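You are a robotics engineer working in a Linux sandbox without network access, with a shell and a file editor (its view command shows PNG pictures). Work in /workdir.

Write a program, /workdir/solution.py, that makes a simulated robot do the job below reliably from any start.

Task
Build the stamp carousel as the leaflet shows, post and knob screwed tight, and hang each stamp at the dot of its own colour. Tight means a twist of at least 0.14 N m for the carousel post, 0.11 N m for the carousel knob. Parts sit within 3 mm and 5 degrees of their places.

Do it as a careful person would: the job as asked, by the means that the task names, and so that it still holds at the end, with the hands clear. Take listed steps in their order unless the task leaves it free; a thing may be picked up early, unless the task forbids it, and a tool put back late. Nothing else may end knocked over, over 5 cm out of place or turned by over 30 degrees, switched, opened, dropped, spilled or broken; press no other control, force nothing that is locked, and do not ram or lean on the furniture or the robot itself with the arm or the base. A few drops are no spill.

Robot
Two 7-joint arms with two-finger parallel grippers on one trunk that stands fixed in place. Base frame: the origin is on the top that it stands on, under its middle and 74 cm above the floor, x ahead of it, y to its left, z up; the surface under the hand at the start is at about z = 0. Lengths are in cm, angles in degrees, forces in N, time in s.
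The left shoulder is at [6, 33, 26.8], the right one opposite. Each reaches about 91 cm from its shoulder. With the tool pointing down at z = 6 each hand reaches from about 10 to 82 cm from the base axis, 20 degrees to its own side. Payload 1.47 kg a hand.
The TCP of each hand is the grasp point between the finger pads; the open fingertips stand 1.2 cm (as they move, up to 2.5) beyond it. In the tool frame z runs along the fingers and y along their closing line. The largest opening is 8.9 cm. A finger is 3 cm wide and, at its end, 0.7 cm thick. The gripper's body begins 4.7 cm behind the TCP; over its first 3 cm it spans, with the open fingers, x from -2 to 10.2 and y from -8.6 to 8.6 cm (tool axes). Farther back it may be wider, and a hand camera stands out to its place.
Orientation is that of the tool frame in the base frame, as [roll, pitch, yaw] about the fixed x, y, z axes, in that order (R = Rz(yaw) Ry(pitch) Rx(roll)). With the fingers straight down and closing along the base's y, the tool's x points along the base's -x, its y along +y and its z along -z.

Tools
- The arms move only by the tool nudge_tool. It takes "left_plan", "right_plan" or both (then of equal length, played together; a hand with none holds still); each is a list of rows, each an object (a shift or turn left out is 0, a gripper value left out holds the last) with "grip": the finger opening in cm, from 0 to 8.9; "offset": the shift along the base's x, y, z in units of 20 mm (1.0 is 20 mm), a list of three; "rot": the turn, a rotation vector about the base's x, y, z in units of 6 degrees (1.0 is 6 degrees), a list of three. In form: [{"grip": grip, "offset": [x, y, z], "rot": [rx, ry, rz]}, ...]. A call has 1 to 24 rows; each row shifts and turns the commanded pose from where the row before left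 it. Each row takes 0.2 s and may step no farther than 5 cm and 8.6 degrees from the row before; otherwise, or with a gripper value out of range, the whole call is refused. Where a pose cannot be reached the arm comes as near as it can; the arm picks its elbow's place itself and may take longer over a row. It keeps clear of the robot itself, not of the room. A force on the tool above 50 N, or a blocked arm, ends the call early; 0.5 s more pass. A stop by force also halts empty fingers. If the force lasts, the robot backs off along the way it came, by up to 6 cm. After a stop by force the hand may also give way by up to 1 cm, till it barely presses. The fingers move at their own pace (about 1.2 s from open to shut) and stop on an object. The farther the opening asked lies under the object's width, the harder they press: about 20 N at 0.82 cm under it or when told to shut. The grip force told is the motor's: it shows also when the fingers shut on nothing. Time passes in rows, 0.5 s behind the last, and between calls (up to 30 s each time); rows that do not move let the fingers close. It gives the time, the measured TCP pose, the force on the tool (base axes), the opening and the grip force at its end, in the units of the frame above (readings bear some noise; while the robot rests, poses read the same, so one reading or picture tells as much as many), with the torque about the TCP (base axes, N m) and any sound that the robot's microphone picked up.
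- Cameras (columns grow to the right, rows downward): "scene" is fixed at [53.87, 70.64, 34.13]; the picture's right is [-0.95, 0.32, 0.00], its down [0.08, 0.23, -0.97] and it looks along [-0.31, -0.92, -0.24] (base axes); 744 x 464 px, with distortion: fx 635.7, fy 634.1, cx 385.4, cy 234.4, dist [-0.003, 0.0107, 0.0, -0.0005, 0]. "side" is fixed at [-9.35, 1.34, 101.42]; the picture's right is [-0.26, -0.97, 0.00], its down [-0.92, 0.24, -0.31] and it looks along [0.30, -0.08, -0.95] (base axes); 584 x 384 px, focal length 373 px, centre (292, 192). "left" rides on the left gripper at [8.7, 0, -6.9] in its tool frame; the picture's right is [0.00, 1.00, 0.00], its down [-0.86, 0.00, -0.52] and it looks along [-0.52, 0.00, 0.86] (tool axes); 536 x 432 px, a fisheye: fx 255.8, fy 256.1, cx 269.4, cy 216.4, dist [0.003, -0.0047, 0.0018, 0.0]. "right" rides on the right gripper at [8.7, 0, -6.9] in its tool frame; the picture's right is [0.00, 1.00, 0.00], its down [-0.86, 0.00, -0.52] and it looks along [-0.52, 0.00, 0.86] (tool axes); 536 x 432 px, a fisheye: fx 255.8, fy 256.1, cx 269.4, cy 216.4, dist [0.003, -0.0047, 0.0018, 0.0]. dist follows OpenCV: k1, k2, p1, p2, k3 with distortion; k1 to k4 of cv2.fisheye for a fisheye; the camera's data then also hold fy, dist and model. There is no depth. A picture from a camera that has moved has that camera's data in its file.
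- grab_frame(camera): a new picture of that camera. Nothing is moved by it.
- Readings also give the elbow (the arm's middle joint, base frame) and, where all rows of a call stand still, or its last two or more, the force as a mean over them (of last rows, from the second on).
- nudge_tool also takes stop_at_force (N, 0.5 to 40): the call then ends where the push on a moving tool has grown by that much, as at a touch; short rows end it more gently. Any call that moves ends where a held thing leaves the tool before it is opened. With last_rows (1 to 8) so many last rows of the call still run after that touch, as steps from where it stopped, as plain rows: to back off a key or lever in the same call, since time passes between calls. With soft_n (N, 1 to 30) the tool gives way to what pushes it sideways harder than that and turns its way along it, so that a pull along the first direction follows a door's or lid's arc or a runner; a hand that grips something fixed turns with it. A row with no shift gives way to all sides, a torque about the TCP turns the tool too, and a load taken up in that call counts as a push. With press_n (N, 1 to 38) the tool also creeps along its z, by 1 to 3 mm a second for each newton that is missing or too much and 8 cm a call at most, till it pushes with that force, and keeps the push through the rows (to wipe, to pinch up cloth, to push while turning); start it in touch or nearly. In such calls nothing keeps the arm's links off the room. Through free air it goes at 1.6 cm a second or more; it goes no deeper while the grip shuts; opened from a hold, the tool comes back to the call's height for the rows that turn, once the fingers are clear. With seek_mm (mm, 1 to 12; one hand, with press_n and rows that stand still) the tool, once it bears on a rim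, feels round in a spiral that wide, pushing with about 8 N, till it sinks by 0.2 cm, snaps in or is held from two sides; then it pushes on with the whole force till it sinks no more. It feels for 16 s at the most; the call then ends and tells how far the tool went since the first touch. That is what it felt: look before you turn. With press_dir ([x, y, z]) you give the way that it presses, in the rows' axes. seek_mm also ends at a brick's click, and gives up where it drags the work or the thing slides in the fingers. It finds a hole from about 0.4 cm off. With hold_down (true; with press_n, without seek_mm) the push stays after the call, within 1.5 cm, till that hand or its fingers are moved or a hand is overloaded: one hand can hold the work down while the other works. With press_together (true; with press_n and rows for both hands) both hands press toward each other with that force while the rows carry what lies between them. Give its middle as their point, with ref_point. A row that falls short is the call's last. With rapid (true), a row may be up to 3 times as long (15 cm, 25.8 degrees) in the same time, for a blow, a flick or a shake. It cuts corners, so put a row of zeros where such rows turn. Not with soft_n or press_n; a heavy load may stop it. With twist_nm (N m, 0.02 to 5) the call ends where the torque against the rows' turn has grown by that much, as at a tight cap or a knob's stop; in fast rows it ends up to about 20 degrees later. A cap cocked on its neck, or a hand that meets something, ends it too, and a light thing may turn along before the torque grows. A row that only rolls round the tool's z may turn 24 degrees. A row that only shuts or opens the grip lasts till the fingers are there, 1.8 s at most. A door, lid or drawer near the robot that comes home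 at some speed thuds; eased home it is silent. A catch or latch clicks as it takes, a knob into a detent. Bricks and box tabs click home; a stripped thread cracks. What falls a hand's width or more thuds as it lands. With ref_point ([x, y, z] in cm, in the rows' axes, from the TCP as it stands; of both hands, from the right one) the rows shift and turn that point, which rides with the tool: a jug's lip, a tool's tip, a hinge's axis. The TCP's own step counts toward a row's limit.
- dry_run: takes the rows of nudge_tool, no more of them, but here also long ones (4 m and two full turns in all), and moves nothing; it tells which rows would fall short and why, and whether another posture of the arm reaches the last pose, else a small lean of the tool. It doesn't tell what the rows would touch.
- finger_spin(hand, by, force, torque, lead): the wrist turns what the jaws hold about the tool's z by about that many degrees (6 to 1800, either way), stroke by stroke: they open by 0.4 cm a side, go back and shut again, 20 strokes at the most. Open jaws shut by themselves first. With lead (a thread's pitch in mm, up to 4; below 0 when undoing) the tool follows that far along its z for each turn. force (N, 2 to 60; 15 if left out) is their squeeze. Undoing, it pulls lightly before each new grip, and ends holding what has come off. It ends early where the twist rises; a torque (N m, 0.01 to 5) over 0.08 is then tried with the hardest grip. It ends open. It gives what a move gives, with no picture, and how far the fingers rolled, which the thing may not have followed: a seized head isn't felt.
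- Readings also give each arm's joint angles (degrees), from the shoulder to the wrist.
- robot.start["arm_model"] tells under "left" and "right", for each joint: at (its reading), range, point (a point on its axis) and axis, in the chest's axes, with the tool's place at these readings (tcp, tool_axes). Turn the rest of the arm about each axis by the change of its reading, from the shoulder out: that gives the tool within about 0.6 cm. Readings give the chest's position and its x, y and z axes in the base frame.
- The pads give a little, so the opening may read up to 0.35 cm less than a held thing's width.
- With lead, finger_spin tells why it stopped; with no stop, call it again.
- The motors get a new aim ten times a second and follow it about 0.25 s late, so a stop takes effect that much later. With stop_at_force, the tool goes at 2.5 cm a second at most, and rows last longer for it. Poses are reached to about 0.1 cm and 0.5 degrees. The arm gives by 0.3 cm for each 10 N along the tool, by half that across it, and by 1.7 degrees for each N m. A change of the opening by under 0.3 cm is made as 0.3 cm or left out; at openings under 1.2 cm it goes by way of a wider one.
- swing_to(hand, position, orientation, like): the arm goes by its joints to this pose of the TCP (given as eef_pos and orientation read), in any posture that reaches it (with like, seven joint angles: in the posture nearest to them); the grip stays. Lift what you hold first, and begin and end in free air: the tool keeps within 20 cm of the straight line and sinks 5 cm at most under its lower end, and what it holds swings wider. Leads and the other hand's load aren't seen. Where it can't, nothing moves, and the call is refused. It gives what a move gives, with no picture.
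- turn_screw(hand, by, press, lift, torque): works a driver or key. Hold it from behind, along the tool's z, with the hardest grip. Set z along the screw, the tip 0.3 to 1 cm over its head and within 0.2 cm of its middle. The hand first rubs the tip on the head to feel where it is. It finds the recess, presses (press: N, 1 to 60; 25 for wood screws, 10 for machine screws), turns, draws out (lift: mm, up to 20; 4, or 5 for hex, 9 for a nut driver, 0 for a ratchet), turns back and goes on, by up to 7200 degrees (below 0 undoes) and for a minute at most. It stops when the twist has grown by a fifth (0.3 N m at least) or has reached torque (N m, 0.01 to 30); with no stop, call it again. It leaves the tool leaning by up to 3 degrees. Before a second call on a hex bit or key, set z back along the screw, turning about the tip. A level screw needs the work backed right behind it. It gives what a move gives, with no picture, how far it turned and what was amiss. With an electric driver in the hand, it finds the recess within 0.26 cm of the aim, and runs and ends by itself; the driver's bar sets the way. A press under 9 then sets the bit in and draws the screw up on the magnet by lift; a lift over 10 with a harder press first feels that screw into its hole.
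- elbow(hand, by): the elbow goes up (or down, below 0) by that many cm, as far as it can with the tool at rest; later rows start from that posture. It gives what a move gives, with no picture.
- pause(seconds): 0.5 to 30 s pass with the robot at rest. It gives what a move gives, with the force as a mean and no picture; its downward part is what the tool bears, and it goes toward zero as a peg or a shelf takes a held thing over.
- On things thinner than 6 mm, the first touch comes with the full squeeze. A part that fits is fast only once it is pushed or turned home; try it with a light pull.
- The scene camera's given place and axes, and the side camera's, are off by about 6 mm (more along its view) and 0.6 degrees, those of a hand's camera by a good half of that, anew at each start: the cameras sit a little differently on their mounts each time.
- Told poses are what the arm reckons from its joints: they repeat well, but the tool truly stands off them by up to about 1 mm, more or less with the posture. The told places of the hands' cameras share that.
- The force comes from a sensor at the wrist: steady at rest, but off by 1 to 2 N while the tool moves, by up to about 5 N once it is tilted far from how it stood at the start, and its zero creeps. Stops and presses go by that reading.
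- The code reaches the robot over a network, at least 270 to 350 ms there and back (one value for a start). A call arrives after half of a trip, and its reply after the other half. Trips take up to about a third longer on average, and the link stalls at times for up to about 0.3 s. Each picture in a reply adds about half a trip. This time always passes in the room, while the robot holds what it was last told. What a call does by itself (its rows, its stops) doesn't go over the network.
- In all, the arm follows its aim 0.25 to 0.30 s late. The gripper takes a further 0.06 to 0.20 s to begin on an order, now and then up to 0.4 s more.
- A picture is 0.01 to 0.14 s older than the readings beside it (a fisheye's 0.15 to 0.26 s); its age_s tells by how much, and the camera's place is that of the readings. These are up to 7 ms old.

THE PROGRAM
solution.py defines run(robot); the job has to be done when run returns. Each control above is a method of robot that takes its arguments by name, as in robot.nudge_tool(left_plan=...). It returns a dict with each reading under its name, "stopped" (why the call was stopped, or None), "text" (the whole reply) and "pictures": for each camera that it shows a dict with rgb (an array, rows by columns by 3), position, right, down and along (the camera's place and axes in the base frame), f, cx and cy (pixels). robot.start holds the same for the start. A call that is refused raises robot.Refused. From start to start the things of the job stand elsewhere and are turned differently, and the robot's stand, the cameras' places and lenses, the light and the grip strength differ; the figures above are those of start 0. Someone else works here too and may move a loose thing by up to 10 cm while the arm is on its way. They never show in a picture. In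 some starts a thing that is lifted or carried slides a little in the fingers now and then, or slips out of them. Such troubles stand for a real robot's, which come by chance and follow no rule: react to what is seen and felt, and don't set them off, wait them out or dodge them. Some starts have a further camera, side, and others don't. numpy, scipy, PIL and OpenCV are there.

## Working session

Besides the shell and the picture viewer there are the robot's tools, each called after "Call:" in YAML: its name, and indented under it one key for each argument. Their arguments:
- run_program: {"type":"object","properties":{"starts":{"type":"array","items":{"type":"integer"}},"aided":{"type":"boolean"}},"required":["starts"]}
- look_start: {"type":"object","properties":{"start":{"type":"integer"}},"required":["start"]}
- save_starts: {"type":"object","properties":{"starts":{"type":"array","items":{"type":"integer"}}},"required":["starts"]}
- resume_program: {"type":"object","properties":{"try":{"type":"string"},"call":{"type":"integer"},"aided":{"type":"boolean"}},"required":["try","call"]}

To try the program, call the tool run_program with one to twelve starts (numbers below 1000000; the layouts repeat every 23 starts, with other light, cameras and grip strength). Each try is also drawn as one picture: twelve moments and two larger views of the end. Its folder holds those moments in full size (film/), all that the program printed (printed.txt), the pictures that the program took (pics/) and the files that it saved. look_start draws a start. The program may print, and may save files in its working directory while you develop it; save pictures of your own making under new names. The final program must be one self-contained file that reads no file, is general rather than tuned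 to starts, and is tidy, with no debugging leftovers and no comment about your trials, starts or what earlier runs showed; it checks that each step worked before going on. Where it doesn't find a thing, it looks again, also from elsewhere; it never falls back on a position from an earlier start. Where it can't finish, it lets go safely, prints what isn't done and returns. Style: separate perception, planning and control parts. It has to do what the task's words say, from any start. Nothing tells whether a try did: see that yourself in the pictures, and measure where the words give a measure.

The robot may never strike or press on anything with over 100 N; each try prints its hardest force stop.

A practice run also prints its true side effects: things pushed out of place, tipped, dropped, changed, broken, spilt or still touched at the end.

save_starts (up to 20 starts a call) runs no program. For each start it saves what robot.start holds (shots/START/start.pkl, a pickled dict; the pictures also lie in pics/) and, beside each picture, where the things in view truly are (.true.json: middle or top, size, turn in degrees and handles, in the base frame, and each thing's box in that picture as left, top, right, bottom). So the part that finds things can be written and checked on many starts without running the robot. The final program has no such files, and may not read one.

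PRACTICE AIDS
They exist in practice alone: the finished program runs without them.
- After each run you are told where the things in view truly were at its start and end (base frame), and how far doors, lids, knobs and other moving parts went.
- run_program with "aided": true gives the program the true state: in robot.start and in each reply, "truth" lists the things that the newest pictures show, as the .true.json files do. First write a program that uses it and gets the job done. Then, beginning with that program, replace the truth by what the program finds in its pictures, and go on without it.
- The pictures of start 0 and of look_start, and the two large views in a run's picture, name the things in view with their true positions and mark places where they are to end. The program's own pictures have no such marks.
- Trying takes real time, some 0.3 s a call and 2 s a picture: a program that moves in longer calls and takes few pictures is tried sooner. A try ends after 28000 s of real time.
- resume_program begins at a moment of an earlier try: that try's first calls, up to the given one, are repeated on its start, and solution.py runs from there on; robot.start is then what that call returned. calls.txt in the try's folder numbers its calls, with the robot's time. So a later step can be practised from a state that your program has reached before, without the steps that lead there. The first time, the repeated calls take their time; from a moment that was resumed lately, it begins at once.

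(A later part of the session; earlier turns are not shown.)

```bash
cd /workdir && cat src/50_kin* src/52_world* src/54_grasp*
```

```text
# =============================================================================
# Planning
# =============================================================================

class Chain:
    """Kinematics of one arm; every method works on many postures at once."""
    # The share of the joints' ranges in which the elbow is up and the wrist is not turned over.
    EASY_RANGES = [(-180, 180), (-84, 84), (-180, 180), (0, 180), (-135, 135), (-50, 150), (-180, 180)]

    def __init__(self, model, chest):
        points, axes = np.array(model["point"], float), unit(model["axis"])
        tcp, tool = np.array(model["tcp"], float), np.array(model["tool_axes"], float)
        for i, reading in enumerate(model["at"]):
            back = turn(axes[i], -reading)
            points[i + 1:] = (points[i + 1:] - points[i]) @ back.T + points[i]
            axes[i + 1:] = axes[i + 1:] @ back.T
            tcp, tool = back @ (tcp - points[i]) + points[i], tool @ back.T
        self.points, self.axes, self.tcp = points + chest, axes, tcp + chest
        self.tool = Rotation.from_matrix(tool.T).as_matrix()
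        self.low, self.high = np.clip(np.transpose(model["range"]), *np.transpose(self.EASY_RANGES))
        self.shoulder = self.points[0]
        self._skew = np.array([np.cross(np.eye(3), axis) for axis in axes])
        mirror = np.array([1, np.sign(self.shoulder[1]), 1])
        parts = [(link, beads(self.shoulder + mirror * a, self.shoulder + mirror * b, radius))
                 for link, a, b, radius in LINK_CAPSULES]
        self.sphere_link = np.concatenate([[link] * len(s) for link, s in parts])
        self.spheres = np.vstack([s for _, s in parts])

    def _links(self, q):
        q = np.radians(np.atleast_2d(q))
        rot, pos = np.empty((len(q), 8, 3, 3)), np.zeros((len(q), 8, 3))
        rot[:, 0] = np.eye(3)
        for i, k in enumerate(self._skew):
            a = q[:, i, None, None]
            rot[:, i + 1] = rot[:, i] @ (np.eye(3) + np.sin(a) * k + (1 - np.cos(a)) * (k @ k))
            pos[:, i + 1] = pos[:, i] + (rot[:, i] - rot[:, i + 1]) @ self.points[i]
        return rot, pos

    def tools(self, q):
        """The tool's positions and axes."""
        rot, pos = self._links(q)
        return rot[:, 7] @ self.tcp + pos[:, 7], rot[:, 7] @ self.tool

    def pose(self, q):
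        return Pose(*(column[0] for column in self.tools(q)))

    def bodies(self, q, tool_spheres):
        """Centres of the links' spheres and of the tool's spheres."""
        rot, pos = self._links(q)
        link = self.sphere_link
        arm = np.einsum("nkij,kj->nki", rot[:, link], self.spheres[:, :3]) + pos[:, link]
        local = tool_spheres[:, :3] @ self.tool.T + self.tcp
        return arm, local @ rot[:, 7].transpose(0, 2, 1) + pos[:, 7, None]

    def solve(self, q, pos, rot, rounds=24):
        """Postures near q that put the tool at (pos, rot), and which of them truly do."""
        q, lever = np.array(np.atleast_2d(q), float), 20.0
        for left in range(rounds, -1, -1):
            link_rot, link_pos = self._links(q)
            tcp = link_rot[:, 7] @ self.tcp + link_pos[:, 7]
            off = rot @ (link_rot[:, 7] @ self.tool).transpose(0, 2, 1)
            twist = Rotation.from_matrix(off).as_rotvec()
            error = np.hstack([pos - tcp, lever * twist])
            if left == 0 or norm(error).max() < 0.01:
                break
            axes = np.einsum("nkij,kj->nki", link_rot[:, :7], self.axes)
            pivots = np.einsum("nkij,kj->nki", link_rot[:, :7], self.points) + link_pos[:, :7]
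            jac = np.concatenate([np.cross(axes, tcp[:, None] - pivots), lever * axes], 2)
            gram = jac.transpose(0, 2, 1) @ jac + 0.5 * np.eye(6)
            step = (jac @ np.linalg.solve(gram, error[..., None]))[..., 0]
            step *= np.minimum(1, 0.6 / np.abs(step).max(1, keepdims=True).clip(1e-9))
            q = wrap(q + np.degrees(step))
        return q, norm(error) < 0.05

    def slack(self, q):
        """Degrees between each posture and the nearest end of a joint's range."""
        return np.minimum(q - self.low, self.high - q).min(-1)

    def seeds(self, target, count, rng):
        """Varied elbow-up postures that face the target."""
        sign = self.axes[0, 2]
        bearing = azimuth(target - self.shoulder)
        swivel = rng.uniform(-110, 110, count)
        others = rng.uniform((-45, 70, -50, 15, -180), (45, 160, 50, 80, 180), (count, 5))
        return wrap(np.column_stack([sign * bearing + swivel, others[:, 0], -swivel, others[:, 1:]]))
class Obstacles:
    """Distances from points to the room, to the rest of the robot and to what stands on the table."""
    TALLEST, UNSEEN = 21.0, 19.0

    def __init__(self, bench, robot, ignoring=()):
        self.room, self.clutter = bench.room, bench.clutter
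        self.barrels = barrels_of(bench.others(*ignoring))
        self.spheres = robot

    def to_room(self, points):
        return self.room.distance(points)

    def to_robot(self, points):
        return sphere_distance(points, self.spheres)

    def to_things(self, points):
        """Before the table has been surveyed, all space near it counts as taken."""
        if not self.clutter:
            return points[..., 2] - self.UNSEEN
        distance = points[..., 2] - self.TALLEST
        low = distance < 9.0
        distance[low] = np.minimum(barrel_distance(points[low], self.barrels), self.clutter.distance(points[low]) - 0.5)
        return distance


def sphere_distance(points, spheres):
    """Distance from each point to the nearest of the spheres."""
    distances = cdist(points.reshape(-1, 3), spheres[:, :3])
    distances -= spheres[:, 3]
    return distances.min(1).reshape(points.shape[:-1])


class Planner:
    """Finds postures and ways for one arm among given obstacles.

    All clearances are counted beyond the margins below, so zero is just acceptable. The margins
    are eased by a share for a move that was already planned once and may now be a little different.
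    Poses near the shunned ones, where the hand has failed before, are not offered again.
    """
    ROOM_MARGIN = 1.5
    ROBOT_MARGIN = 0.8
    THING_MARGIN = 0.3
    OWN_MARGIN = 2.4
    JOINT_MARGIN = 7.0
    KEEP_OUT = keep_out()

    def __init__(self, chain, obstacles, tool_spheres, rng, ease, shunned):
        self.chain, self.obstacles, self.tool, self.rng = chain, obstacles, tool_spheres, rng
        self.strictness, self.shunned = 1.0 - ease, shunned

    def _outer_clearance(self, centres, radii):
        return (np.minimum.reduce([self.obstacles.to_things(centres) - self.THING_MARGIN * self.strictness,
                                   self.obstacles.to_room(centres) - self.ROOM_MARGIN * self.strictness,
                                   self.obstacles.to_robot(centres) - self.ROBOT_MARGIN * self.strictness])
                - radii).min(-1)

    def _over_table(self, centres):
        """The fingers may come right down to the table; the rest of the hand keeps off it."""
        radii = self.tool[:, 3]
        return (centres[..., 2] - radii + np.where(radii < 0.6, 1.5, -0.5)).min(-1)

    def tool_clearance(self, poses):
        """Clearance of the hand alone on straight moves through the poses, which needs no posture."""
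        centres = np.array([pose(self.tool[:, :3]) for pose, _ in walk(poses)])
        own = (sphere_distance(centres, self.KEEP_OUT) - self.tool[:, 3]).min()
        return min(own, self._outer_clearance(centres, self.tool[:, 3]).min(), self._over_table(centres).min())

    def clearance(self, q):
        """Clearance of whole postures."""
        link, radii = self.chain.sphere_link, self.chain.spheres[:, 3]
        arm, tool = self.chain.bodies(q, self.tool)
        moving = link >= 2
        result = np.minimum.reduce([
            self._outer_clearance(arm[:, moving], radii[moving]), (arm[..., 2] - radii)[:, moving].min(1) - 1.0,
            self._outer_clearance(tool, self.tool[:, 3]), (tool[..., 2] - self.tool[:, 3]).min(1) + 0.3])
        margins = np.where(link <= 2, self.OWN_MARGIN, self.ROBOT_MARGIN)
        for near, far, far_radii in ((link <= 4, tool, self.tool[:, 3]),
                                     (link <= 2, arm[:, link >= 5], radii[link >= 5])):
            a = arm[:, near]
            squared = ((a ** 2).sum(-1)[:, :, None] + (far ** 2).sum(-1)[:, None]
                       - 2 * a @ far.transpose(0, 2, 1))
            apart = np.sqrt(squared.clip(0)) - (radii + margins)[near, None] - far_radii
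            result = np.minimum(result, apart.min((1, 2)))
        return result

    def postures(self, poses, now, count=48):
        """Postures for poses[0] from which the tool can go straight on through the other poses.

        Returns (cost, posture) pairs, the best first.
        """
        q = np.vstack([now, self.chain.seeds(poses[0].pos, count, self.rng)])
        first, good = self.chain.solve(q, poses[0].pos, poses[0].rot)
        least_slack = self.JOINT_MARGIN * self.strictness
        first = first[good & (self.chain.slack(first) > least_slack)]
        q, room, slack = first, np.full(len(first), 5.0), self.chain.slack(first)
        strain = np.zeros(len(first))
        for pose, length in walk(poses):
            if not len(q):
                return []
            before = q
            q, good = self.chain.solve(q, pose.pos, pose.rot, rounds=6)
            room = np.minimum(room, self.clearance(q))
            slack = np.minimum(slack, self.chain.slack(q))
            strain = np.maximum(strain, np.abs(q - before).max(1) / max(length, 1.0))
            good &= (room > 0) & (slack > least_slack) & (strain * self.strictness < 9.0)
            first, q, room, slack, strain = (a[good] for a in (first, q, room, slack, strain))
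        if not len(q):
            return []
        elbow = self.chain.bodies(first, self.tool)[0][:, self.chain.sphere_link >= 2]
        radii = self.chain.spheres[self.chain.sphere_link >= 2, 3]
        elbow_room = (np.minimum(self.obstacles.to_room(elbow), self.obstacles.to_robot(elbow)) - radii).min(1)
        cost = (joint_distance(first, now) / 150 + (6 - elbow_room).clip(0) / 2 + (25 - slack).clip(0) / 12
                + (2 - room).clip(0) / 2 + strain / 6 + (np.abs(first[:, 1]) - 55).clip(0) / 20
                + (np.abs(first[:, 4]) - 80).clip(0) / 60 + (20 - first[:, 5]).clip(0, 20) / 15)
        return [(cost[i], first[i]) for i in np.argsort(cost)]

    def roomiest(self, start, goals, now):
        """The first goal that the tool can go straight to from the present posture, else the least cramped one.

        Returns it with its clearance; the tight place that the tool sets out from isn't counted.
        """
        def room(goal):
            q, least = now, self.tool_clearance([start.toward(goal, 0.3), goal])
            for pose, _ in walk([start.toward(goal, 0.3), goal]):
                q, good = self.chain.solve(q, pose.pos, pose.rot, rounds=8)
                least = min(least, self.clearance(q)[0], self.chain.slack(q)[0] / 10 - 0.4) if good[0] else -9.0
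            return least

        return max(((goal, room(goal)) for goal in goals), key=lambda pair: min(pair[1], 0))

    def choices(self, options, now, enough=4):
        """Turn options (cost, poses, tag) into choices (cost, posture, tag), the best first."""
        weighed, found = [], []
        for cost, poses, tag in options:
            room = self.tool_clearance(poses)
            if room > 0 and all(pose_distance(pose, bad) > 3.0 for pose in poses for bad in self.shunned):
                turning = norm(rotvec(poses[0].rot @ self.chain.pose(now).rot.T))
                weighed.append((cost + max(1.5 - room, 0) + turning / 500, cost, poses, tag))
        for weight, cost, poses, tag in sorted(weighed, key=lambda option: option[0]):
            found += [(cost + effort, posture, tag) for effort, posture in self.postures(poses, now)[:2]]
            if len(found) >= 2 * enough and min(choice[0] for choice in found) < weight + 4.0:
                break
        return sorted(found, key=lambda choice: choice[0])

    def _leg_is_clear(self, a, b, least):
        """Whether a swing keeps its distance; near its ends it needs no more than they have."""
        count = int(joint_distance(a, b) / 2.0) + 3
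        q = np.linspace(a, b, count)
        clear = self.clearance(q)
        travelled = np.linspace(0, joint_distance(a, b), count)
        wanted = np.minimum.reduce([np.full(count, least), clear[0] - 0.2 + travelled / 12,
                                    clear[-1] - 0.2 + travelled[::-1] / 12])
        return bool((clear >= wanted).all())

    def _stopovers(self, start, goal, least, count):
        """Postures straight above start and goal, and round those between them with the tool to any side."""
        rng, tries = self.rng, 5 * count
        seeds = start + rng.uniform(-0.4, 1.4, (tries, 1)).clip(0, 1) * (goal - start)
        spread = rng.uniform(0.2, 1.0, (tries, 1))
        shifts = spread * rng.uniform((-24, -24, -4), (24, 24, 26), (tries, 3))
        seeds[:8], spread[:8], shifts[:8] = [start, goal] * 4, 0, np.repeat([4, 8, 14, 22], 2)[:, None] * UP
        seeds[:, 6] += rng.normal(0, 50, tries) * spread[:, 0] ** 2
        pos, rot = self.chain.tools(seeds)
        q, good = self.chain.solve(seeds + spread * rng.normal(0, 20, seeds.shape), pos + shifts, rot, 10)
        q = q[good & (self.chain.slack(q) > self.JOINT_MARGIN) & (np.abs(q[:, (1, 5)]) > (3, 12)).all(1)]
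        return q[self.clearance(q) > least + 0.3][:count] if len(q) else q

    def way(self, start, goal):
        """Postures to swing through from start to goal, or None. Roomy, short and low ways are preferred."""
        return self._way(start, goal, 2.0, 80) or self._way(start, goal, 1.0, 140)

    def _way(self, start, goal, least, count):
        if self._leg_is_clear(start, goal, least):
            return self._legs(start, goal)
        nodes = np.vstack([start, goal, self._stopovers(start, goal, least, count)])
        heights = self.chain.tools(nodes)[0][:, 2]
        costs = joint_distance(nodes[:, None], nodes) + heights[:, None] + heights
        is_clear = functools.cache(lambda i, j: self._leg_is_clear(nodes[i], nodes[j], least))
        for _ in range(4 * count):
            route, following = [0], dijkstra(costs, indices=1, return_predecessors=True)[1]
            if following[0] < 0:
                break
            while route[-1] != 1:
                route.append(following[route[-1]])
            legs = list(zip(route, route[1:]))
            blocked = next((leg for leg in legs if not is_clear(*leg)), None)
            if not blocked:
                return [stop for i, j in legs for stop in self._legs(nodes[i], nodes[j])]
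            costs[blocked] = costs[blocked[::-1]] = np.inf
            costs[list(blocked)] += 15
        return None

    def _legs(self, a, b):
        """Cut a swing into legs on which the tool stays near the straight line."""
        path = np.array([self.chain.pose(q).pos for q in np.linspace(a, b, 9)])
        bow = norm(path - np.linspace(path[0], path[-1], 9)).max()
        sag = min(path[0, 2], path[-1, 2]) - path[:, 2].min()
        if bow < 10 and sag < 2:
            return [b]
        return self._legs(a, (a + b) / 2) + self._legs((a + b) / 2, b)


def joint_distance(a, b):
    return norm((a - b) * np.array([1.0, 1.0, 0.8, 0.9, 0.6, 0.6, 0.3]))


def pose_distance(a, b):
    """Length of a straight move, with six degrees counted as one centimetre."""
    return max(norm(a.pos - b.pos), norm(rotvec(a.rot @ b.rot.T)) / 6)


def walk(poses, spacing=2.5):
    """Closely spaced poses along straight moves, each with the length of its step."""
    yield poses[0], 0.0
    for a, b in zip(poses, poses[1:]):
        count = max(1, int(np.ceil(pose_distance(a, b) / spacing)))
        for i in range(1, count + 1):
            yield a.toward(b, i / count), pose_distance(a, b) / count
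def tool_rotation(camera_side, lean=0.0):
    """Fingers down with the camera toward that azimuth; a positive lean lifts the camera."""
    return turn(UP, camera_side - 180) @ turn((0, 1, 0), lean) @ TOOL_DOWN


def view_options(point, distance, sides, lean):
    """Tool poses that have the point in the middle of the picture, from one of the sides or near it."""
    sight = CAMERA_AT + distance * turn((0, -1, 0), CAMERA_LEAN) @ UP
    return [(abs(aside) / 30 + abs(tip) / 15, [Pose(point - rot @ sight, rot)], None)
            for side in sides for aside in (0, -25, 25, -50, 50) for tip in (0, 15)
            for rot in [tool_rotation(side + aside, lean + tip)]]


@dataclass(frozen=True, eq=False)
class Grasp:
    """A way to hold a part: the tool's pose in the part's frame, and the shifts that then bring the part clear."""
    pose: Pose
    width: float
    spare: float = SPARE
    slant: float = 1.0
    cost: float = 0.0
    exit: tuple = ()

    @property
    def opening(self):
        return self.width + self.spare

    def approach(self, thing):
        """Tool poses from above the neighbours, where the camera sees the thing, in to the grasp."""
        grip = thing.pose @ self.pose
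        way_in, top = unit(grip.axis * (self.slant, self.slant, 1)), max(thing.hull[:, 2].max() + 3.5, 9.5)
        back = (top - grip((0, 0, fingertip(self.opening)))[2]) / max(-way_in[2], 0.3)
        return [grip.shifted(-min(back, 10.0) * way_in), grip]

    def path(self, thing):
        above, grip = self.approach(thing)
        return [above, grip, *(grip.shifted(shift) for shift in self.exit)]


def grasp_at(thing, handle, side, lean, slant, cost):
    """The grasp by a handle, kept above its floor; side and lean are in the part's frame."""
    rot, up = handle.offset.rot @ tool_rotation(side, lean), thing.pose.rot[2]
    up = unit(up - (up @ rot[:, 1]) * rot[:, 1])
    edge, depth = handle.on_pads
    pose = Pose(handle.offset.pos + handle.height * UP - rot @ (-edge * up @ rot[:, 0], 0, depth), rot)
    corners = pose([(x, y * (handle.width / 2 + 1), fingertip(handle.width)) for x in (-1.5, 1.5) for y in (-1, 1)])
    too_low = max(0.3 - thing.pose(corners)[:, 2].min(), thing.stands * (handle.floor - corners[:, 2].min()), 0)
    return Grasp(pose.shifted(too_low * up), handle.width, handle.spare, slant, cost)


def grasps(thing, handle):
    """The ways to take a thing by a handle. One that lies is best taken aslant, so that it can be stood up."""
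    if thing.stands:
        half = 1 / 60 if thing.shape in DISC_OF else 0
        return [grasp_at(thing, handle, side, lean, slant,
                         abs(lean - handle.leans[0]) / 15 + half * abs(wrap(side, 180)))
                for side, lean, slant in itertools.product(handle.sides, handle.leans, handle.slants)]
    return [grasp_at(thing, handle, side, lean, slant,
                     max(abs(lean), 180 - tool.tilt) / 15 + 8 * abs(tool.rot[2, 1]) + 1 - slant)
            for side, lean, slant in itertools.product(handle.sides, range(-180, 180, 15), (1.0, 0.0))
            for tool in [thing.pose @ handle.offset @ Pose(np.zeros(3), tool_rotation(side, lean))]
            if tool.tilt > 115 and abs(tool.rot[2, 1]) < 0.3]


def exits(thing, bench, obstacles):
    """Shifts that bring a thing clear: out of its fork, or straight up, or else first to a side."""
    def room(points):
        return np.minimum.reduce([obstacles.to_things(points), obstacles.to_room(points), obstacles.to_robot(points)])

    def leeway(shifts):
        way = np.array([pose(thing.hull) for pose, _ in walk([UPRIGHT, *map(Pose, shifts)], 0.4)])
        return min((room(way) - room(thing.hull).clip(None, 0.3)).min() + 0.15, room(way[-1]).min() - 0.3)

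    if thing.shape in bench.mounted:
        seat = bench.seat(thing.shape)
        outward = (2.35 - seat.inverse()(thing.hull)[:, 0].min()) * heading(seat.yaw)
        return [(UP, UP + outward, 5 * UP + outward)]
    rise, away = max(8.0 - thing.hull[:, 2].min(), 1.0), azimuth(thing.middle - bench.seat(POST).pos)
    upward = [((rise + more) * UP,) for more in (0, 6, 12)]
    sideways = [(first * UP, first * UP + aside, max(rise, first) * UP + aside)
                for side in heading(away + np.array([0, 45, -45, 90, -90, 135, -135, 180]))
                for aside in (5 * side, 9 * side) for first in (3, 0.8, 0.3)]
    free = [shifts for shifts in upward + sideways if leeway(shifts) > 0]
    return free or [max(upward + sideways, key=leeway)]


# A route is a list of poses of the held part: the first is where it is measured, the last its place.

BESIDE = {POST: 6.5, LARGE_DISC: 9.2, SPACER: 2.1, SMALL_DISC: 0.0, KNOB: 2.6}


def stack_routes(bench, shape):
    """Down over the foot's stud or the post, from beside it so that the camera sees the tip."""
    seat = bench.seat(shape)
    places = [seat @ Pose.upright(0, 0, yaw=yaw) for yaw in ([0] if shape is SMALL_DISC else range(0, 360, 20))]
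    return [[place.shifted((TIP[shape] + rise - SEAT[shape]) * UP) for rise in (3.2, 2.6)] + [place]
            for place in places]


def hanging_routes(bench, stamp):
    """Down outside the fork, in along its slot, and round so far that the two discs line up."""
    disc, seat = DISC_OF[stamp], bench.seat(stamp)
    seat = Pose.upright(*seat.pos, seat.yaw)
    outside = seat.shifted((disc.reach - disc.seat + 1.7) * seat.rot[:, 0] + UP)
    lag = wrap(bench.seat(disc).yaw - bench.things[disc].pose.yaw) if disc is SMALL_DISC else 0.0
    place = seat.turned(turn(UP, np.clip(lag, -20, 20)), bench.things[disc].pose.pos)
    return [[outside.shifted(4.0 * UP), outside, seat.shifted(UP), place.shifted(UP), place]]


def free_spots(bench, obstacles, near, radius, away_from, count=3):
    """Poses on the table with that much room, away from the carousel and some other points, and near one."""
    points = grid(np.arange(14, 47, 2.0), bench.room.walls[0].point[1] + np.arange(10, 72, 2.0)).reshape(-1, 3)
    room = np.minimum.reduce([obstacles.to_things(points + 1.5 * UP), obstacles.to_room(points) - 3,
                              obstacles.to_robot(points + 5 * UP) - 5,
                              *(norm(points - point) - 12 for point in (bench.seat(POST).pos, *away_from))])
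    cramped = (radius + 6 - room).clip(0) + (22 - norm(points - RIGHT_FLANGE)).clip(0) / 3
    cost, spots = np.where(room > radius + 1, cramped + norm(points - near) / 25, np.inf), []
    while len(spots) < count and np.isfinite(cost).any():
        spots.append(points[cost.argmin()])
        cost[norm(points - spots[-1]) < 7] = np.inf
    return [Pose.upright(*spot, yaw) for spot in spots for yaw in range(0, 360, 45)]


def handy_spots(planner, spots, now):
    """Those of the spots where a part that lies along x can be taken from its top end, to be stood up."""
    grips = {spot: Pose(spot((3.5, 0, 3.0)), tool_rotation(spot.yaw + 180, 50)) for spot in spots}
    options = [(0.0, [grip.shifted(-10 * grip.axis), grip], spot) for spot, grip in grips.items()]
    return list(dict.fromkeys(spot for _, _, spot in planner.choices(options, now, len(spots))))


def table_routes(spots, shape, rests):
    """Down onto one of the spots, to rest there in one of the given ways."""
    spins = range(0, 360, 180 if shape.period else 90)
    rests = [rest @ Pose.upright(0, 0, yaw=spin) for rest in rests for spin in (spins if rest.tilt else [0])]
    centred = [rest.shifted(-rest(shape.height / 2 * UP) * (1, 1, 0)) for rest in rests]
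    return [[(spot @ rest).shifted(8.0 * UP), spot @ rest] for spot in spots for rest in centred]


def tool_path(route, hold, shape):
    """The tool's poses along a route, given the held part's pose in the tool's frame."""
    path = [pose @ hold.inverse() for pose in route]
    if shape in SEAT and len(route) > 2:
        path[0] = path[0].shifted(-BESIDE[shape] * heading(path[0].yaw))
    return path


def route_is_free(route, shape, obstacles):
    points = np.array([pose(shape.hull) for pose, _ in walk(route, 1.0)])
    return min(obstacles.to_things(points).min(), obstacles.to_room(points).min()) > 0.4


def plan_place(planner, shape, hold, routes, now, enough=4):
    """Choices for bringing a held part to its place; the tag is the number of the route."""
    return planner.choices([(0.0, tool_path(route, hold, shape), k) for k, route in enumerate(routes)], now, enough)


def plan_pick(planner, thing, handle, ways_clear, routes, now):
    """Choices for taking a thing so that it can then go along one of the routes; the tag is the grasp."""
    def can_follow(grasp):
        return any(planner.tool_clearance(tool_path(route, grasp.pose.inverse(), thing.shape)) > 0 for route in routes)

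    def with_exit(grasp):
        whole = (replace(grasp, exit=shifts, cost=grasp.cost + len(shifts) - 1) for shifts in ways_clear)
        return next((grasp for grasp in whole if planner.tool_clearance(grasp.path(thing)) > 0), None)

    open_grasps = [grasp for grasp in grasps(thing, handle) if planner.tool_clearance(grasp.path(thing)) > 0]
    options = [(grasp.cost, grasp.path(thing), grasp) for grasp in map(with_exit, filter(can_follow, open_grasps)) if grasp]
    while choices := planner.choices(options, now):
        onward = {}
        for _, posture, grasp in choices:
            if grasp not in onward:
                onward[grasp] = plan_place(planner, thing.shape, grasp.pose.inverse(), routes, posture, 1)
        good = [(cost + onward[grasp][0][0], posture, grasp) for cost, posture, grasp in choices if onward[grasp]]
        yield from sorted(good, key=lambda choice: choice[0])
        options = [option for option in options if option[2] not in onward]
```

```bash
cd /workdir && cat src/70_job*
```

```text
# =============================================================================
# The job
# =============================================================================

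# Where the survey looks: x, distance from the wall, and the side that the camera is on.
SURVEY = [(28, 40, 90), (40, 40, 180), (36, 62, 180), (28, 60, -90), (16, 62, 0), (16, 40, 0),
          (18, 18, 20), (28, 18, 90), (40, 18, 160)]
STAMP_ORDER = {LARGE_DISC: (0, 4, 2, 6, 1, 5, 3, 7), SMALL_DISC: (0, 2, 1, 3)}
LEAD = {POST: 1.25, KNOB: 1.0}
# Twists in N m: what counts as tight, how much more is put on, and how much the post's rod takes from the fingers.
TIGHT, RESERVE, ROD_TWIST = {POST: 0.14, KNOB: 0.11}, 0.045, 0.07
STROKE = 10.0
# Where a thread is felt for, from where it was seen: along the tool's x and along its closing line.
PROBES = [(0, 0), (0.25, 0), (-0.25, 0), (0, 0.2), (0, -0.2), (0.5, 0), (-0.5, 0), (0.25, 0.2), (-0.25, -0.2),
          (0.25, -0.2), (-0.25, 0.2), (0.75, 0), (-0.75, 0)]
# How near its place a stamp has to be seen, as a distance and an angle: when just hung, later, at the least,
# and to be set right without taking it out.
WELL_PLACED, STILL_PLACED, TOLERANCE, IN_FORK = (0.21, 3.5), (0.24, 4.2), (0.3, 5.0), (1.5, 60.0)
ELBOW_ROOM = 12.5


class Builder:
    """Works through the leaflet with the right hand; the left one only fetches what the right can't get at."""
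    ATTEMPTS = 8

    def __init__(self, robot):
        right, left = Arm(robot, "right"), Arm(robot, "left")
        self.bench = Bench(Room.around(right.spheres()))
        self.right, self.left = Hand(right, left, self.bench), Hand(left, right, self.bench)
        self.hand, self.tight, self.stale = self.left, set(), True

    @property
    def arm(self):
        return self.hand.arm

    # ---- The course of the job

    def build(self):
        self.bench.note_wall([self.right.look()])
        self.attempt("make room round the foot", self.make_room)
        self.fasten(POST)
        self.attempt("put the large disc on", self.stack, LARGE_DISC)
        self.fill(LARGE_DISC)
        self.attempt("put the spacer on", self.stack, SPACER)
        self.attempt("put the small disc on", self.stack, SMALL_DISC)
        self.fasten(KNOB)
        self.fill(LARGE_DISC, SMALL_DISC)

    def attempt(self, what, step, *arguments):
        """Do a step, and after any trouble back out, take stock if need be, and try again, at times with a new grip."""
        for number in range(self.ATTEMPTS):
            try:
                self.work_with(self.right)
                if number in (2, 4, 6):
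                    self.empty_hand()
                return step(*arguments)
            except Trouble as trouble:
                print(f"Trying to {what}: {trouble}.")
                self.stale |= isinstance(trouble, (Missing, Dropped))
                if isinstance(trouble, Hopeless):
                    break
        raise Trouble(f"could not {what}")

    def work_with(self, hand):
        """Make this the working hand; the other one is emptied and taken out of the way."""
        if hand is not self.hand:
            self.empty_hand()
            self.hand.park()
            self.hand = hand

    def fasten(self, shape):
        self.attempt(f"put the {shape.name} on", self.stack, shape)
        self.attempt(f"screw the {shape.name} tight", self.screw, shape)

    def fill(self, *discs):
        """Hang the stamps crosswise, so that the carousel stays in balance, till all are seen in place."""
        stamps = [disc.stamps[k] for disc in discs for k in STAMP_ORDER[disc]]
        for limits in (STILL_PLACED, STILL_PLACED, STILL_PLACED, TOLERANCE):
            self.attempt("inspect the discs", self.inspect, discs)
            amiss = [stamp for stamp in stamps if not self.bench.sits_well(stamp, *limits)]
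            if not amiss:
                return
            for stamp in amiss if limits is not TOLERANCE else ():
                with contextlib.suppress(Trouble):
                    self.attempt(f"hang the {stamp.name}", self.hang, stamp)
        raise Trouble("not all stamps would go to their places")

    def undone(self):
        missing = [shape for shape in SEAT if shape not in self.bench.mounted]
        missing += [stamp for stamp in DISC_OF if not self.bench.sits_well(stamp, *TOLERANCE)]
        return ([f"{shape.name} not in place" for shape in missing]
                + [f"{shape.name} not tight" for shape in TIGHT if shape not in self.tight])

    def finish(self):
        """Put down what the hand still holds, and take the hand away."""
        self.attempt("put a part down", self.empty_hand)
        self.attempt("take the hand away", self.right.park)

    # ---- Looking

    def survey(self, distance, aside):
        pictures = []
        for x, from_wall, side in SURVEY:
            point = np.array([x, self.bench.room.walls[0].point[1] + from_wall, 0.0])
            try:
                pictures.append(self.hand.view(point, distance, [side + aside]))
            except NoWay:
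                continue
            if not self.bench.calibrated and len(pictures) > 1:
                self.bench.note_wall(pictures)
        if len(pictures) < 3:
            raise NoWay("the camera can't be brought over the table")
        return pictures

    def take_stock(self):
        """Survey the table, and do it again from other sides while a part of the kit is not found."""
        pictures, held = [], self.hand.load and self.hand.load.shape
        for distance, aside in ((38, 0), (32, 90), (30, -90)):
            pictures += self.survey(distance, aside)
            self.bench.take_stock(pictures, held)
            if self.bench.is_complete(held):
                break
        self.stale = False

    def locate(self, shape):
        """Where the thing is. After a surprise the table is surveyed first."""
        if self.stale or not {shape, FOOT} <= set(self.bench.things):
            self.take_stock()
        for needed in (FOOT, shape):
            if needed not in self.bench.things:
                raise Hopeless(f"the {needed.name} is nowhere to be seen")
        return self.bench.things[shape]

    def read_label(self, stamp):
        """Look at a stamp's faces till it is plain which one has the label."""
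        for distance in (20, 24, 17):
            thing = self.locate(stamp)
            if thing.label < 0.3:
                sides = thing.pose.yaw + np.array([0, 180]) if abs(thing.pose.rot[2, 0]) < 0.7 else range(0, 360, 90)
                if not self.bench.refit(stamp, [self.hand.view(thing.pose(UP), distance, sides, -10)]):
                    self.miss([stamp])

    def check_place(self, shape, pictures):
        """Measure a part from near by, if need be from a second place, and look whether its neighbours are there."""
        if shape in self.bench.mounted:
            self.follow_carousel(pictures, DISC_OF.get(shape))
            there = shape not in DISC_OF or self.bench.refit_mounted(shape, pictures)
        else:
            there = self.bench.refit(shape, pictures) or self.bench.refit(shape, pictures + self.hand.peek())
        self.miss(self.bench.gone(pictures[0]) if there else [shape])

    def miss(self, shapes):
        for shape in shapes:
            if self.bench.doubt(shape):
                raise Missing(f"the {shape.name} is no longer in its place")

    def follow_carousel(self, pictures, disc=None):
        """Bring the carousel's pose up to date from pictures taken near it."""
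        refit = self.bench.refit_carousel
        if not (refit(pictures, disc) or refit(pictures + self.hand.peek(), disc)):
            raise Missing("the carousel is no longer in its place")

    def check_mounted(self, shape, pictures):
        """Measure a part on the carousel; if the pictures don't show it there, it is lost."""
        is_disc = shape in STAMP_ORDER
        if not is_disc:
            self.follow_carousel(pictures, DISC_OF.get(shape))
        if not (self.bench.refit_carousel(pictures, shape) if is_disc else self.bench.refit_mounted(shape, pictures)):
            self.bench.forget(shape)
            raise Missing(f"the {shape.name} is not on the carousel")

    def views_round(self, point, distance, sides, lean):
        """Pictures of a point from those of the sides that the camera can get to."""
        pictures = []
        for side in sides:
            with contextlib.suppress(NoWay):
                pictures.append(self.hand.view(point, distance, [side], lean))
        return pictures

    def inspect(self, discs):
        """Look at the hanging stamps from all round."""
        self.empty_hand()
        middle = self.locate(FOOT).pose((0, 0, np.mean([SEAT[disc] for disc in discs]) - 1.5))
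        pictures = self.views_round(middle, 23, range(0, 360, 60), -15)
        for disc in discs:
            self.follow_carousel(pictures, disc)
            for stamp in self.bench.mounted.intersection(disc.stamps):
                if not self.bench.refit_mounted(stamp, pictures):
                    self.bench.forget(stamp)

    # ---- Carrying

    def reach_for(self, shape, plan):
        """Bring the open hand over the thing and check its place. Returns the thing and the grasp."""
        for _ in range(3):
            before = self.locate(shape)
            self.hand.withdraw()
            grasp = self.hand.go(plan(before))
            self.check_place(shape, [self.hand.look()])
            if pose_distance(before.pose, self.bench.things[shape].pose) < 1.2:
                return self.bench.things[shape], grasp
        raise Trouble(f"the {shape.name} does not stay in its place")

    def pick(self, shape, routes, ease=0.0):
        """Take a part in a way that suits one of the routes that the function gives."""
        def plan(thing):
            ways_clear = exits(thing, self.bench, self.hand.obstacles([shape]))
            for handle in thing.handles + (thing.shape.end_handles if ease and not thing.stands else []):
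                planner = self.hand.planner(handle.width + handle.spare, [shape], ease=ease)
                yield from plan_pick(planner, thing, handle, ways_clear, self.free(shape, routes()), self.arm.joints)

        self.hand.take(*self.reach_for(shape, plan))

    def free(self, shape, routes):
        obstacles = self.hand.obstacles([shape, FOOT, *self.bench.mounted])
        return [route for route in routes if route_is_free(route, shape, obstacles)]

    def carry(self, routes, follow):
        """Bring the held part to the start of a route and measure it there. Returns the route."""
        hand, shape = self.hand, self.hand.load.shape
        for _ in range(3):
            self.locate(FOOT)
            hand.withdraw()
            planner, options = hand.planner(self.arm.gap + SPARE, ease=0.4), self.free(shape, routes())
            route = options[hand.go(plan_place(planner, shape, hand.load.pose, options, self.arm.joints))]
            start = self.arm.aim
            follow([hand.look()])
            route = min(routes(), key=lambda other: pose_distance(other[-1], route[-1]))
            if pose_distance(tool_path(route, hand.load.pose, shape)[0], start) < 2.5:
                hand.way_out = [start]
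                return route
        raise Trouble(f"the {shape.name} or its place does not keep still")

    def fetch(self, shape, routes, follow):
        """Get the part to the start of a route. If there is no way, prepare for a better grip."""
        if self.hand.load and self.hand.load.shape is not shape:
            self.empty_hand()
        try:
            if not self.hand.load:
                if shape in DISC_OF:
                    self.read_label(shape)
                self.pick(shape, routes)
            route = self.carry(routes, follow)
            if self.hand.load.support < SEEN:
                raise NoWay(f"the {shape.name} sits oddly in the fingers")
            return route
        except NoWay as trouble:
            if shape in DISC_OF and self.bench.sits_well(shape, *TOLERANCE):
                raise Hopeless(f"the {shape.name} can't be hung any better") from trouble
            self.set_aside(shape)
            self.make_room()
            raise

    def set_aside(self, shape):
        """Move a part to a free spot of the table.

        If the hand has no way to it, its neighbours are moved first, and at last the left hand tries.
        """
        moved = self.move_to_free_spot(shape)
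        if not moved and not self.hand.load:
            place = self.locate(shape).middle
            for neighbour in self.bench.neighbours(shape):
                moved = moved or self.move_to_free_spot(neighbour, [place]) and self.move_to_free_spot(shape)
        if not moved and not self.hand.load:
            self.work_with(self.left)
            moved = self.move_to_free_spot(shape)
            self.work_with(self.right)
        if not moved:
            raise Hopeless(f"the {shape.name} can't be moved to a free spot")

    def move_to_free_spot(self, shape, away_from=()):
        """Put a part down in the open, upright or else lying, and tell whether the hand had a way to."""
        hand = self.hand
        near = (hand.held() if hand.load else self.locate(shape)).middle * (1, 1, 0)
        ways = [([UPRIGHT], shape.radius), (shape.falls, shape.height / 2 + 1)]
        for ease, (rests, size) in itertools.product((0.0, 0.7), ways):
            spots = free_spots(self.bench, hand.obstacles([shape]), near, max(size, 2.5), away_from)
            if rests is shape.falls:
                planner = self.right.planner(shape.handle.width + SPARE, [shape])
                spots = handy_spots(planner, spots, self.right.arm.joints) if ease == 0 else spots
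            routes = functools.partial(table_routes, spots, shape, rests)
            with contextlib.suppress(NoWay):
                if not hand.load:
                    self.pick(shape, routes, ease)
                place = self.carry(routes, lambda pictures: self.miss(self.bench.gone(pictures[0])))[-1]
                if hand.bring(place.shifted(1.5 * UP), 0.5, 5.0):
                    raise Missing("the free spot is taken")
                hand.bring(place.shifted(-0.3 * UP), 0.08, 2.5)
                hand.release(hand.load.at(place))
                return True
        return False

    def empty_hand(self):
        if self.hand.load:
            self.set_aside(self.hand.load.shape)

    def make_room(self):
        """Move the parts that stand where the carousel and the hand will need the room."""
        self.empty_hand()
        centre = self.locate(FOOT).pose.pos
        for shape in self.bench.loose():
            if shape not in (POST, LARGE_DISC) and norm((self.locate(shape).middle - centre)[:2]) < ELBOW_ROOM:
                self.set_aside(shape)

    # ---- The stack

    def stack(self, shape):
        """Put a part down over the stud or the post, as far as it goes without turning."""
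        hand = self.hand
        self.locate(FOOT)
        if shape in self.bench.mounted:
            return
        _, entry, seat = self.fetch(shape, lambda: stack_routes(self.bench, shape), self.follow_carousel)
        self.arm.settle(entry @ hand.load.pose.inverse())
        hand.way_out.append(self.arm.aim)
        if not (self.catch_thread(shape) if shape in LEAD else self.slip_over(shape)):
            raise Trouble(f"the {shape.name} does not go down to its seat")
        hand.release(hand.load.at(seat), mounted=True)
        if shape not in LEAD:
            hand.withdraw()
            self.check_mounted(shape, [hand.look()])

    def slip_over(self, shape):
        """Lower a part along the post, slowly at its tip and at the end, and tell whether it came to its seat."""
        seat, before = SEAT[shape], np.inf
        for _ in range(4):
            for height, step in ((TIP[shape] - 1.5, 0.12), (seat + 0.9, 0.4), (seat - 0.4, 0.1)):
                if self.hand.lower(height, step):
                    break
            height = self.hand.held().pose.pos[2]
            if height < seat + 0.3 or before - 0.1 < height < seat + 1.0:
                return True
            before = height
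            self.arm.seek(6.0)
        return False

    def catch_thread(self, shape):
        """Set a part on its thread, at one place after another till it is felt to be caught."""
        entry, height = self.arm.aim, 0.0
        for offset in PROBES:
            self.arm.settle(entry.shifted(turn(UP, azimuth(entry.rot[:, 1]) - 90) @ (*offset, height)))
            bears = self.hand.lower(SEAT[shape] - 0.8, 0.08)
            if bears and self.hand.held().pose.pos[2] > TIP[shape] + 0.4:
                bears = self.hand.lower(SEAT[shape] - 0.8, 0.08)
            if bears and self.hand.is_caught():
                return True
            self.arm.move(self.arm.aim.shifted(1.3 * UP))
            height = self.arm.aim.pos[2] - entry.pos[2]
        return False

    def screw(self, shape):
        """Spin a part down its thread from above; what the rod can't take of the twist goes in by the collar."""
        def from_above(thing):
            upright = [grasp for grasp in grasps(thing, shape.handle) if grasp.pose.tilt > 179]
            return self.plan_grip(thing, upright)

        if self.arm.aim.tilt < 177 or norm((self.arm.aim.pos - self.bench.seat(shape).pos)[:2]) > 0.25:
            self.hand.close_on(*self.reach_for(shape, from_above))
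        for _ in range(6):
            seated, tight = self.arm.spin(900, LEAD[shape], ROD_TWIST if shape is POST else TIGHT[shape] + RESERVE)
            self.hand.way_out = [self.arm.aim.shifted(9.0 * UP)]
            if seated:
                break
        if not (tight and shape is KNOB):
            self.wrench(shape, COLLAR if shape is POST else shape.handle)
        self.tight.add(shape)

    def plan_grip(self, thing, candidates, onward=lambda grip: grip):
        """Choices for gripping a mounted part, such that the tool can go on to where the function says."""
        planner = self.hand.planner(candidates[0].opening, [thing.shape])
        paths = {grasp: grasp.path(thing) for grasp in candidates}
        options = [(grasp.cost, [*path, onward(path[-1])], grasp) for grasp, path in paths.items()]
        return planner.choices(options, self.arm.joints)

    def wrench(self, shape, handle):
        """Turn a part clockwise, stroke by stroke, till it bears the wanted twist and some more."""
        def swept(grip):
            return grip.turned(turn(UP, -STROKE), self.bench.seat(shape).pos)

        self.hand.close_on(*self.reach_for(shape, lambda thing: self.plan_grip(thing, grasps(thing, handle), swept)))
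        grip = self.arm.aim
        for reserve in np.linspace(RESERVE, RESERVE / 2, 8):
            self.arm.shut()
            self.arm.move(swept(grip))
            twist = self.arm.unload(handle.width + handle.spare, self.bench.seat(shape).pos)
            self.arm.move(grip)
            if twist >= TIGHT[shape] + reserve:
                return
        raise Trouble(f"the {shape.name} does not take the twist")

    # ---- The stamps

    def hang(self, stamp):
        """Slide a stamp into the fork with its colour, or set it right there, and check how it hangs."""
        self.locate(FOOT)
        if self.bench.sits_well(stamp, *WELL_PLACED):
            return
        if not (self.bench.sits_well(stamp, *IN_FORK) and self.straighten(stamp)):
            self.slide(self.fetch(stamp, lambda: hanging_routes(self.bench, stamp),
                                  lambda pictures: self.follow_carousel(pictures, DISC_OF[stamp])))
        self.hand.withdraw()
        pictures, seat = [self.hand.look()], self.bench.seat(stamp)
        self.follow_carousel(pictures, DISC_OF[stamp])
        if not (self.bench.refit_mounted(stamp, pictures) and self.bench.sits_well(stamp, *WELL_PLACED)):
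            self.check_mounted(stamp, pictures + self.views_round(seat(3 * UP), 17, seat.yaw + np.array([-35, 35]), -15))
        if not self.bench.sits_well(stamp, *WELL_PLACED):
            raise Trouble(f"the {stamp.name} hangs off its place")

    def straighten(self, stamp):
        """Lift a stamp just off its fork and set it down right. Tells whether the hand had a way to."""
        def place():
            return hanging_routes(self.bench, stamp)[0][-1]

        def plan(thing):
            motion = place().shifted(lift) @ thing.pose.inverse()
            for handle in thing.handles:
                yield from self.plan_grip(thing, grasps(thing, handle), lambda grip: motion @ grip)

        hand, lift = self.hand, 0.4 * UP
        self.empty_hand()
        try:
            thing, grasp = self.reach_for(stamp, plan)
        except NoWay:
            return False
        hand.take(thing, replace(grasp, exit=(lift,)))
        hand.way_out = grasp.approach(thing)[:1]
        hand.bring(place().shifted(lift), 0.2, 3.5)
        hand.bring(place(), 0.1, 3.5)
        hand.release(hand.load.at(place()), mounted=True)
        return True

    def slide(self, route):
        """Take the held stamp along the route, feeling for anything in the way, and leave it at its end."""
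        hand = self.hand
        for pose in route[1:-1]:
            if pose_distance(pose @ hand.load.pose.inverse(), self.arm.aim) > 0.05:
                hand.way_out.append(self.arm.aim)
                if hand.bring(pose, 0.4, 3.5) and hand.bring(pose, 0.2, 3.5):
                    raise Trouble(f"the {hand.load.shape.name} met something on its way in")
        for step in (0.2, 0.1):
            if not hand.bring(route[-1], step, 3.5) or hand.held().pose.pos[2] < route[-1].pos[2] + 0.5 - step:
                return hand.release(hand.load.at(route[-1]), mounted=True)
        raise Trouble(f"the {hand.load.shape.name} does not go down into its fork")


def run(robot):
    builder = Builder(robot)
    for part in (builder.build, builder.finish):
        try:
            part()
        except Trouble as trouble:
            print(f"Stopping: {trouble}.")
    undone = builder.undone()
    print("Not done: " + ", ".join(undone) + "." if undone else "The carousel is built and all stamps hang.")
```

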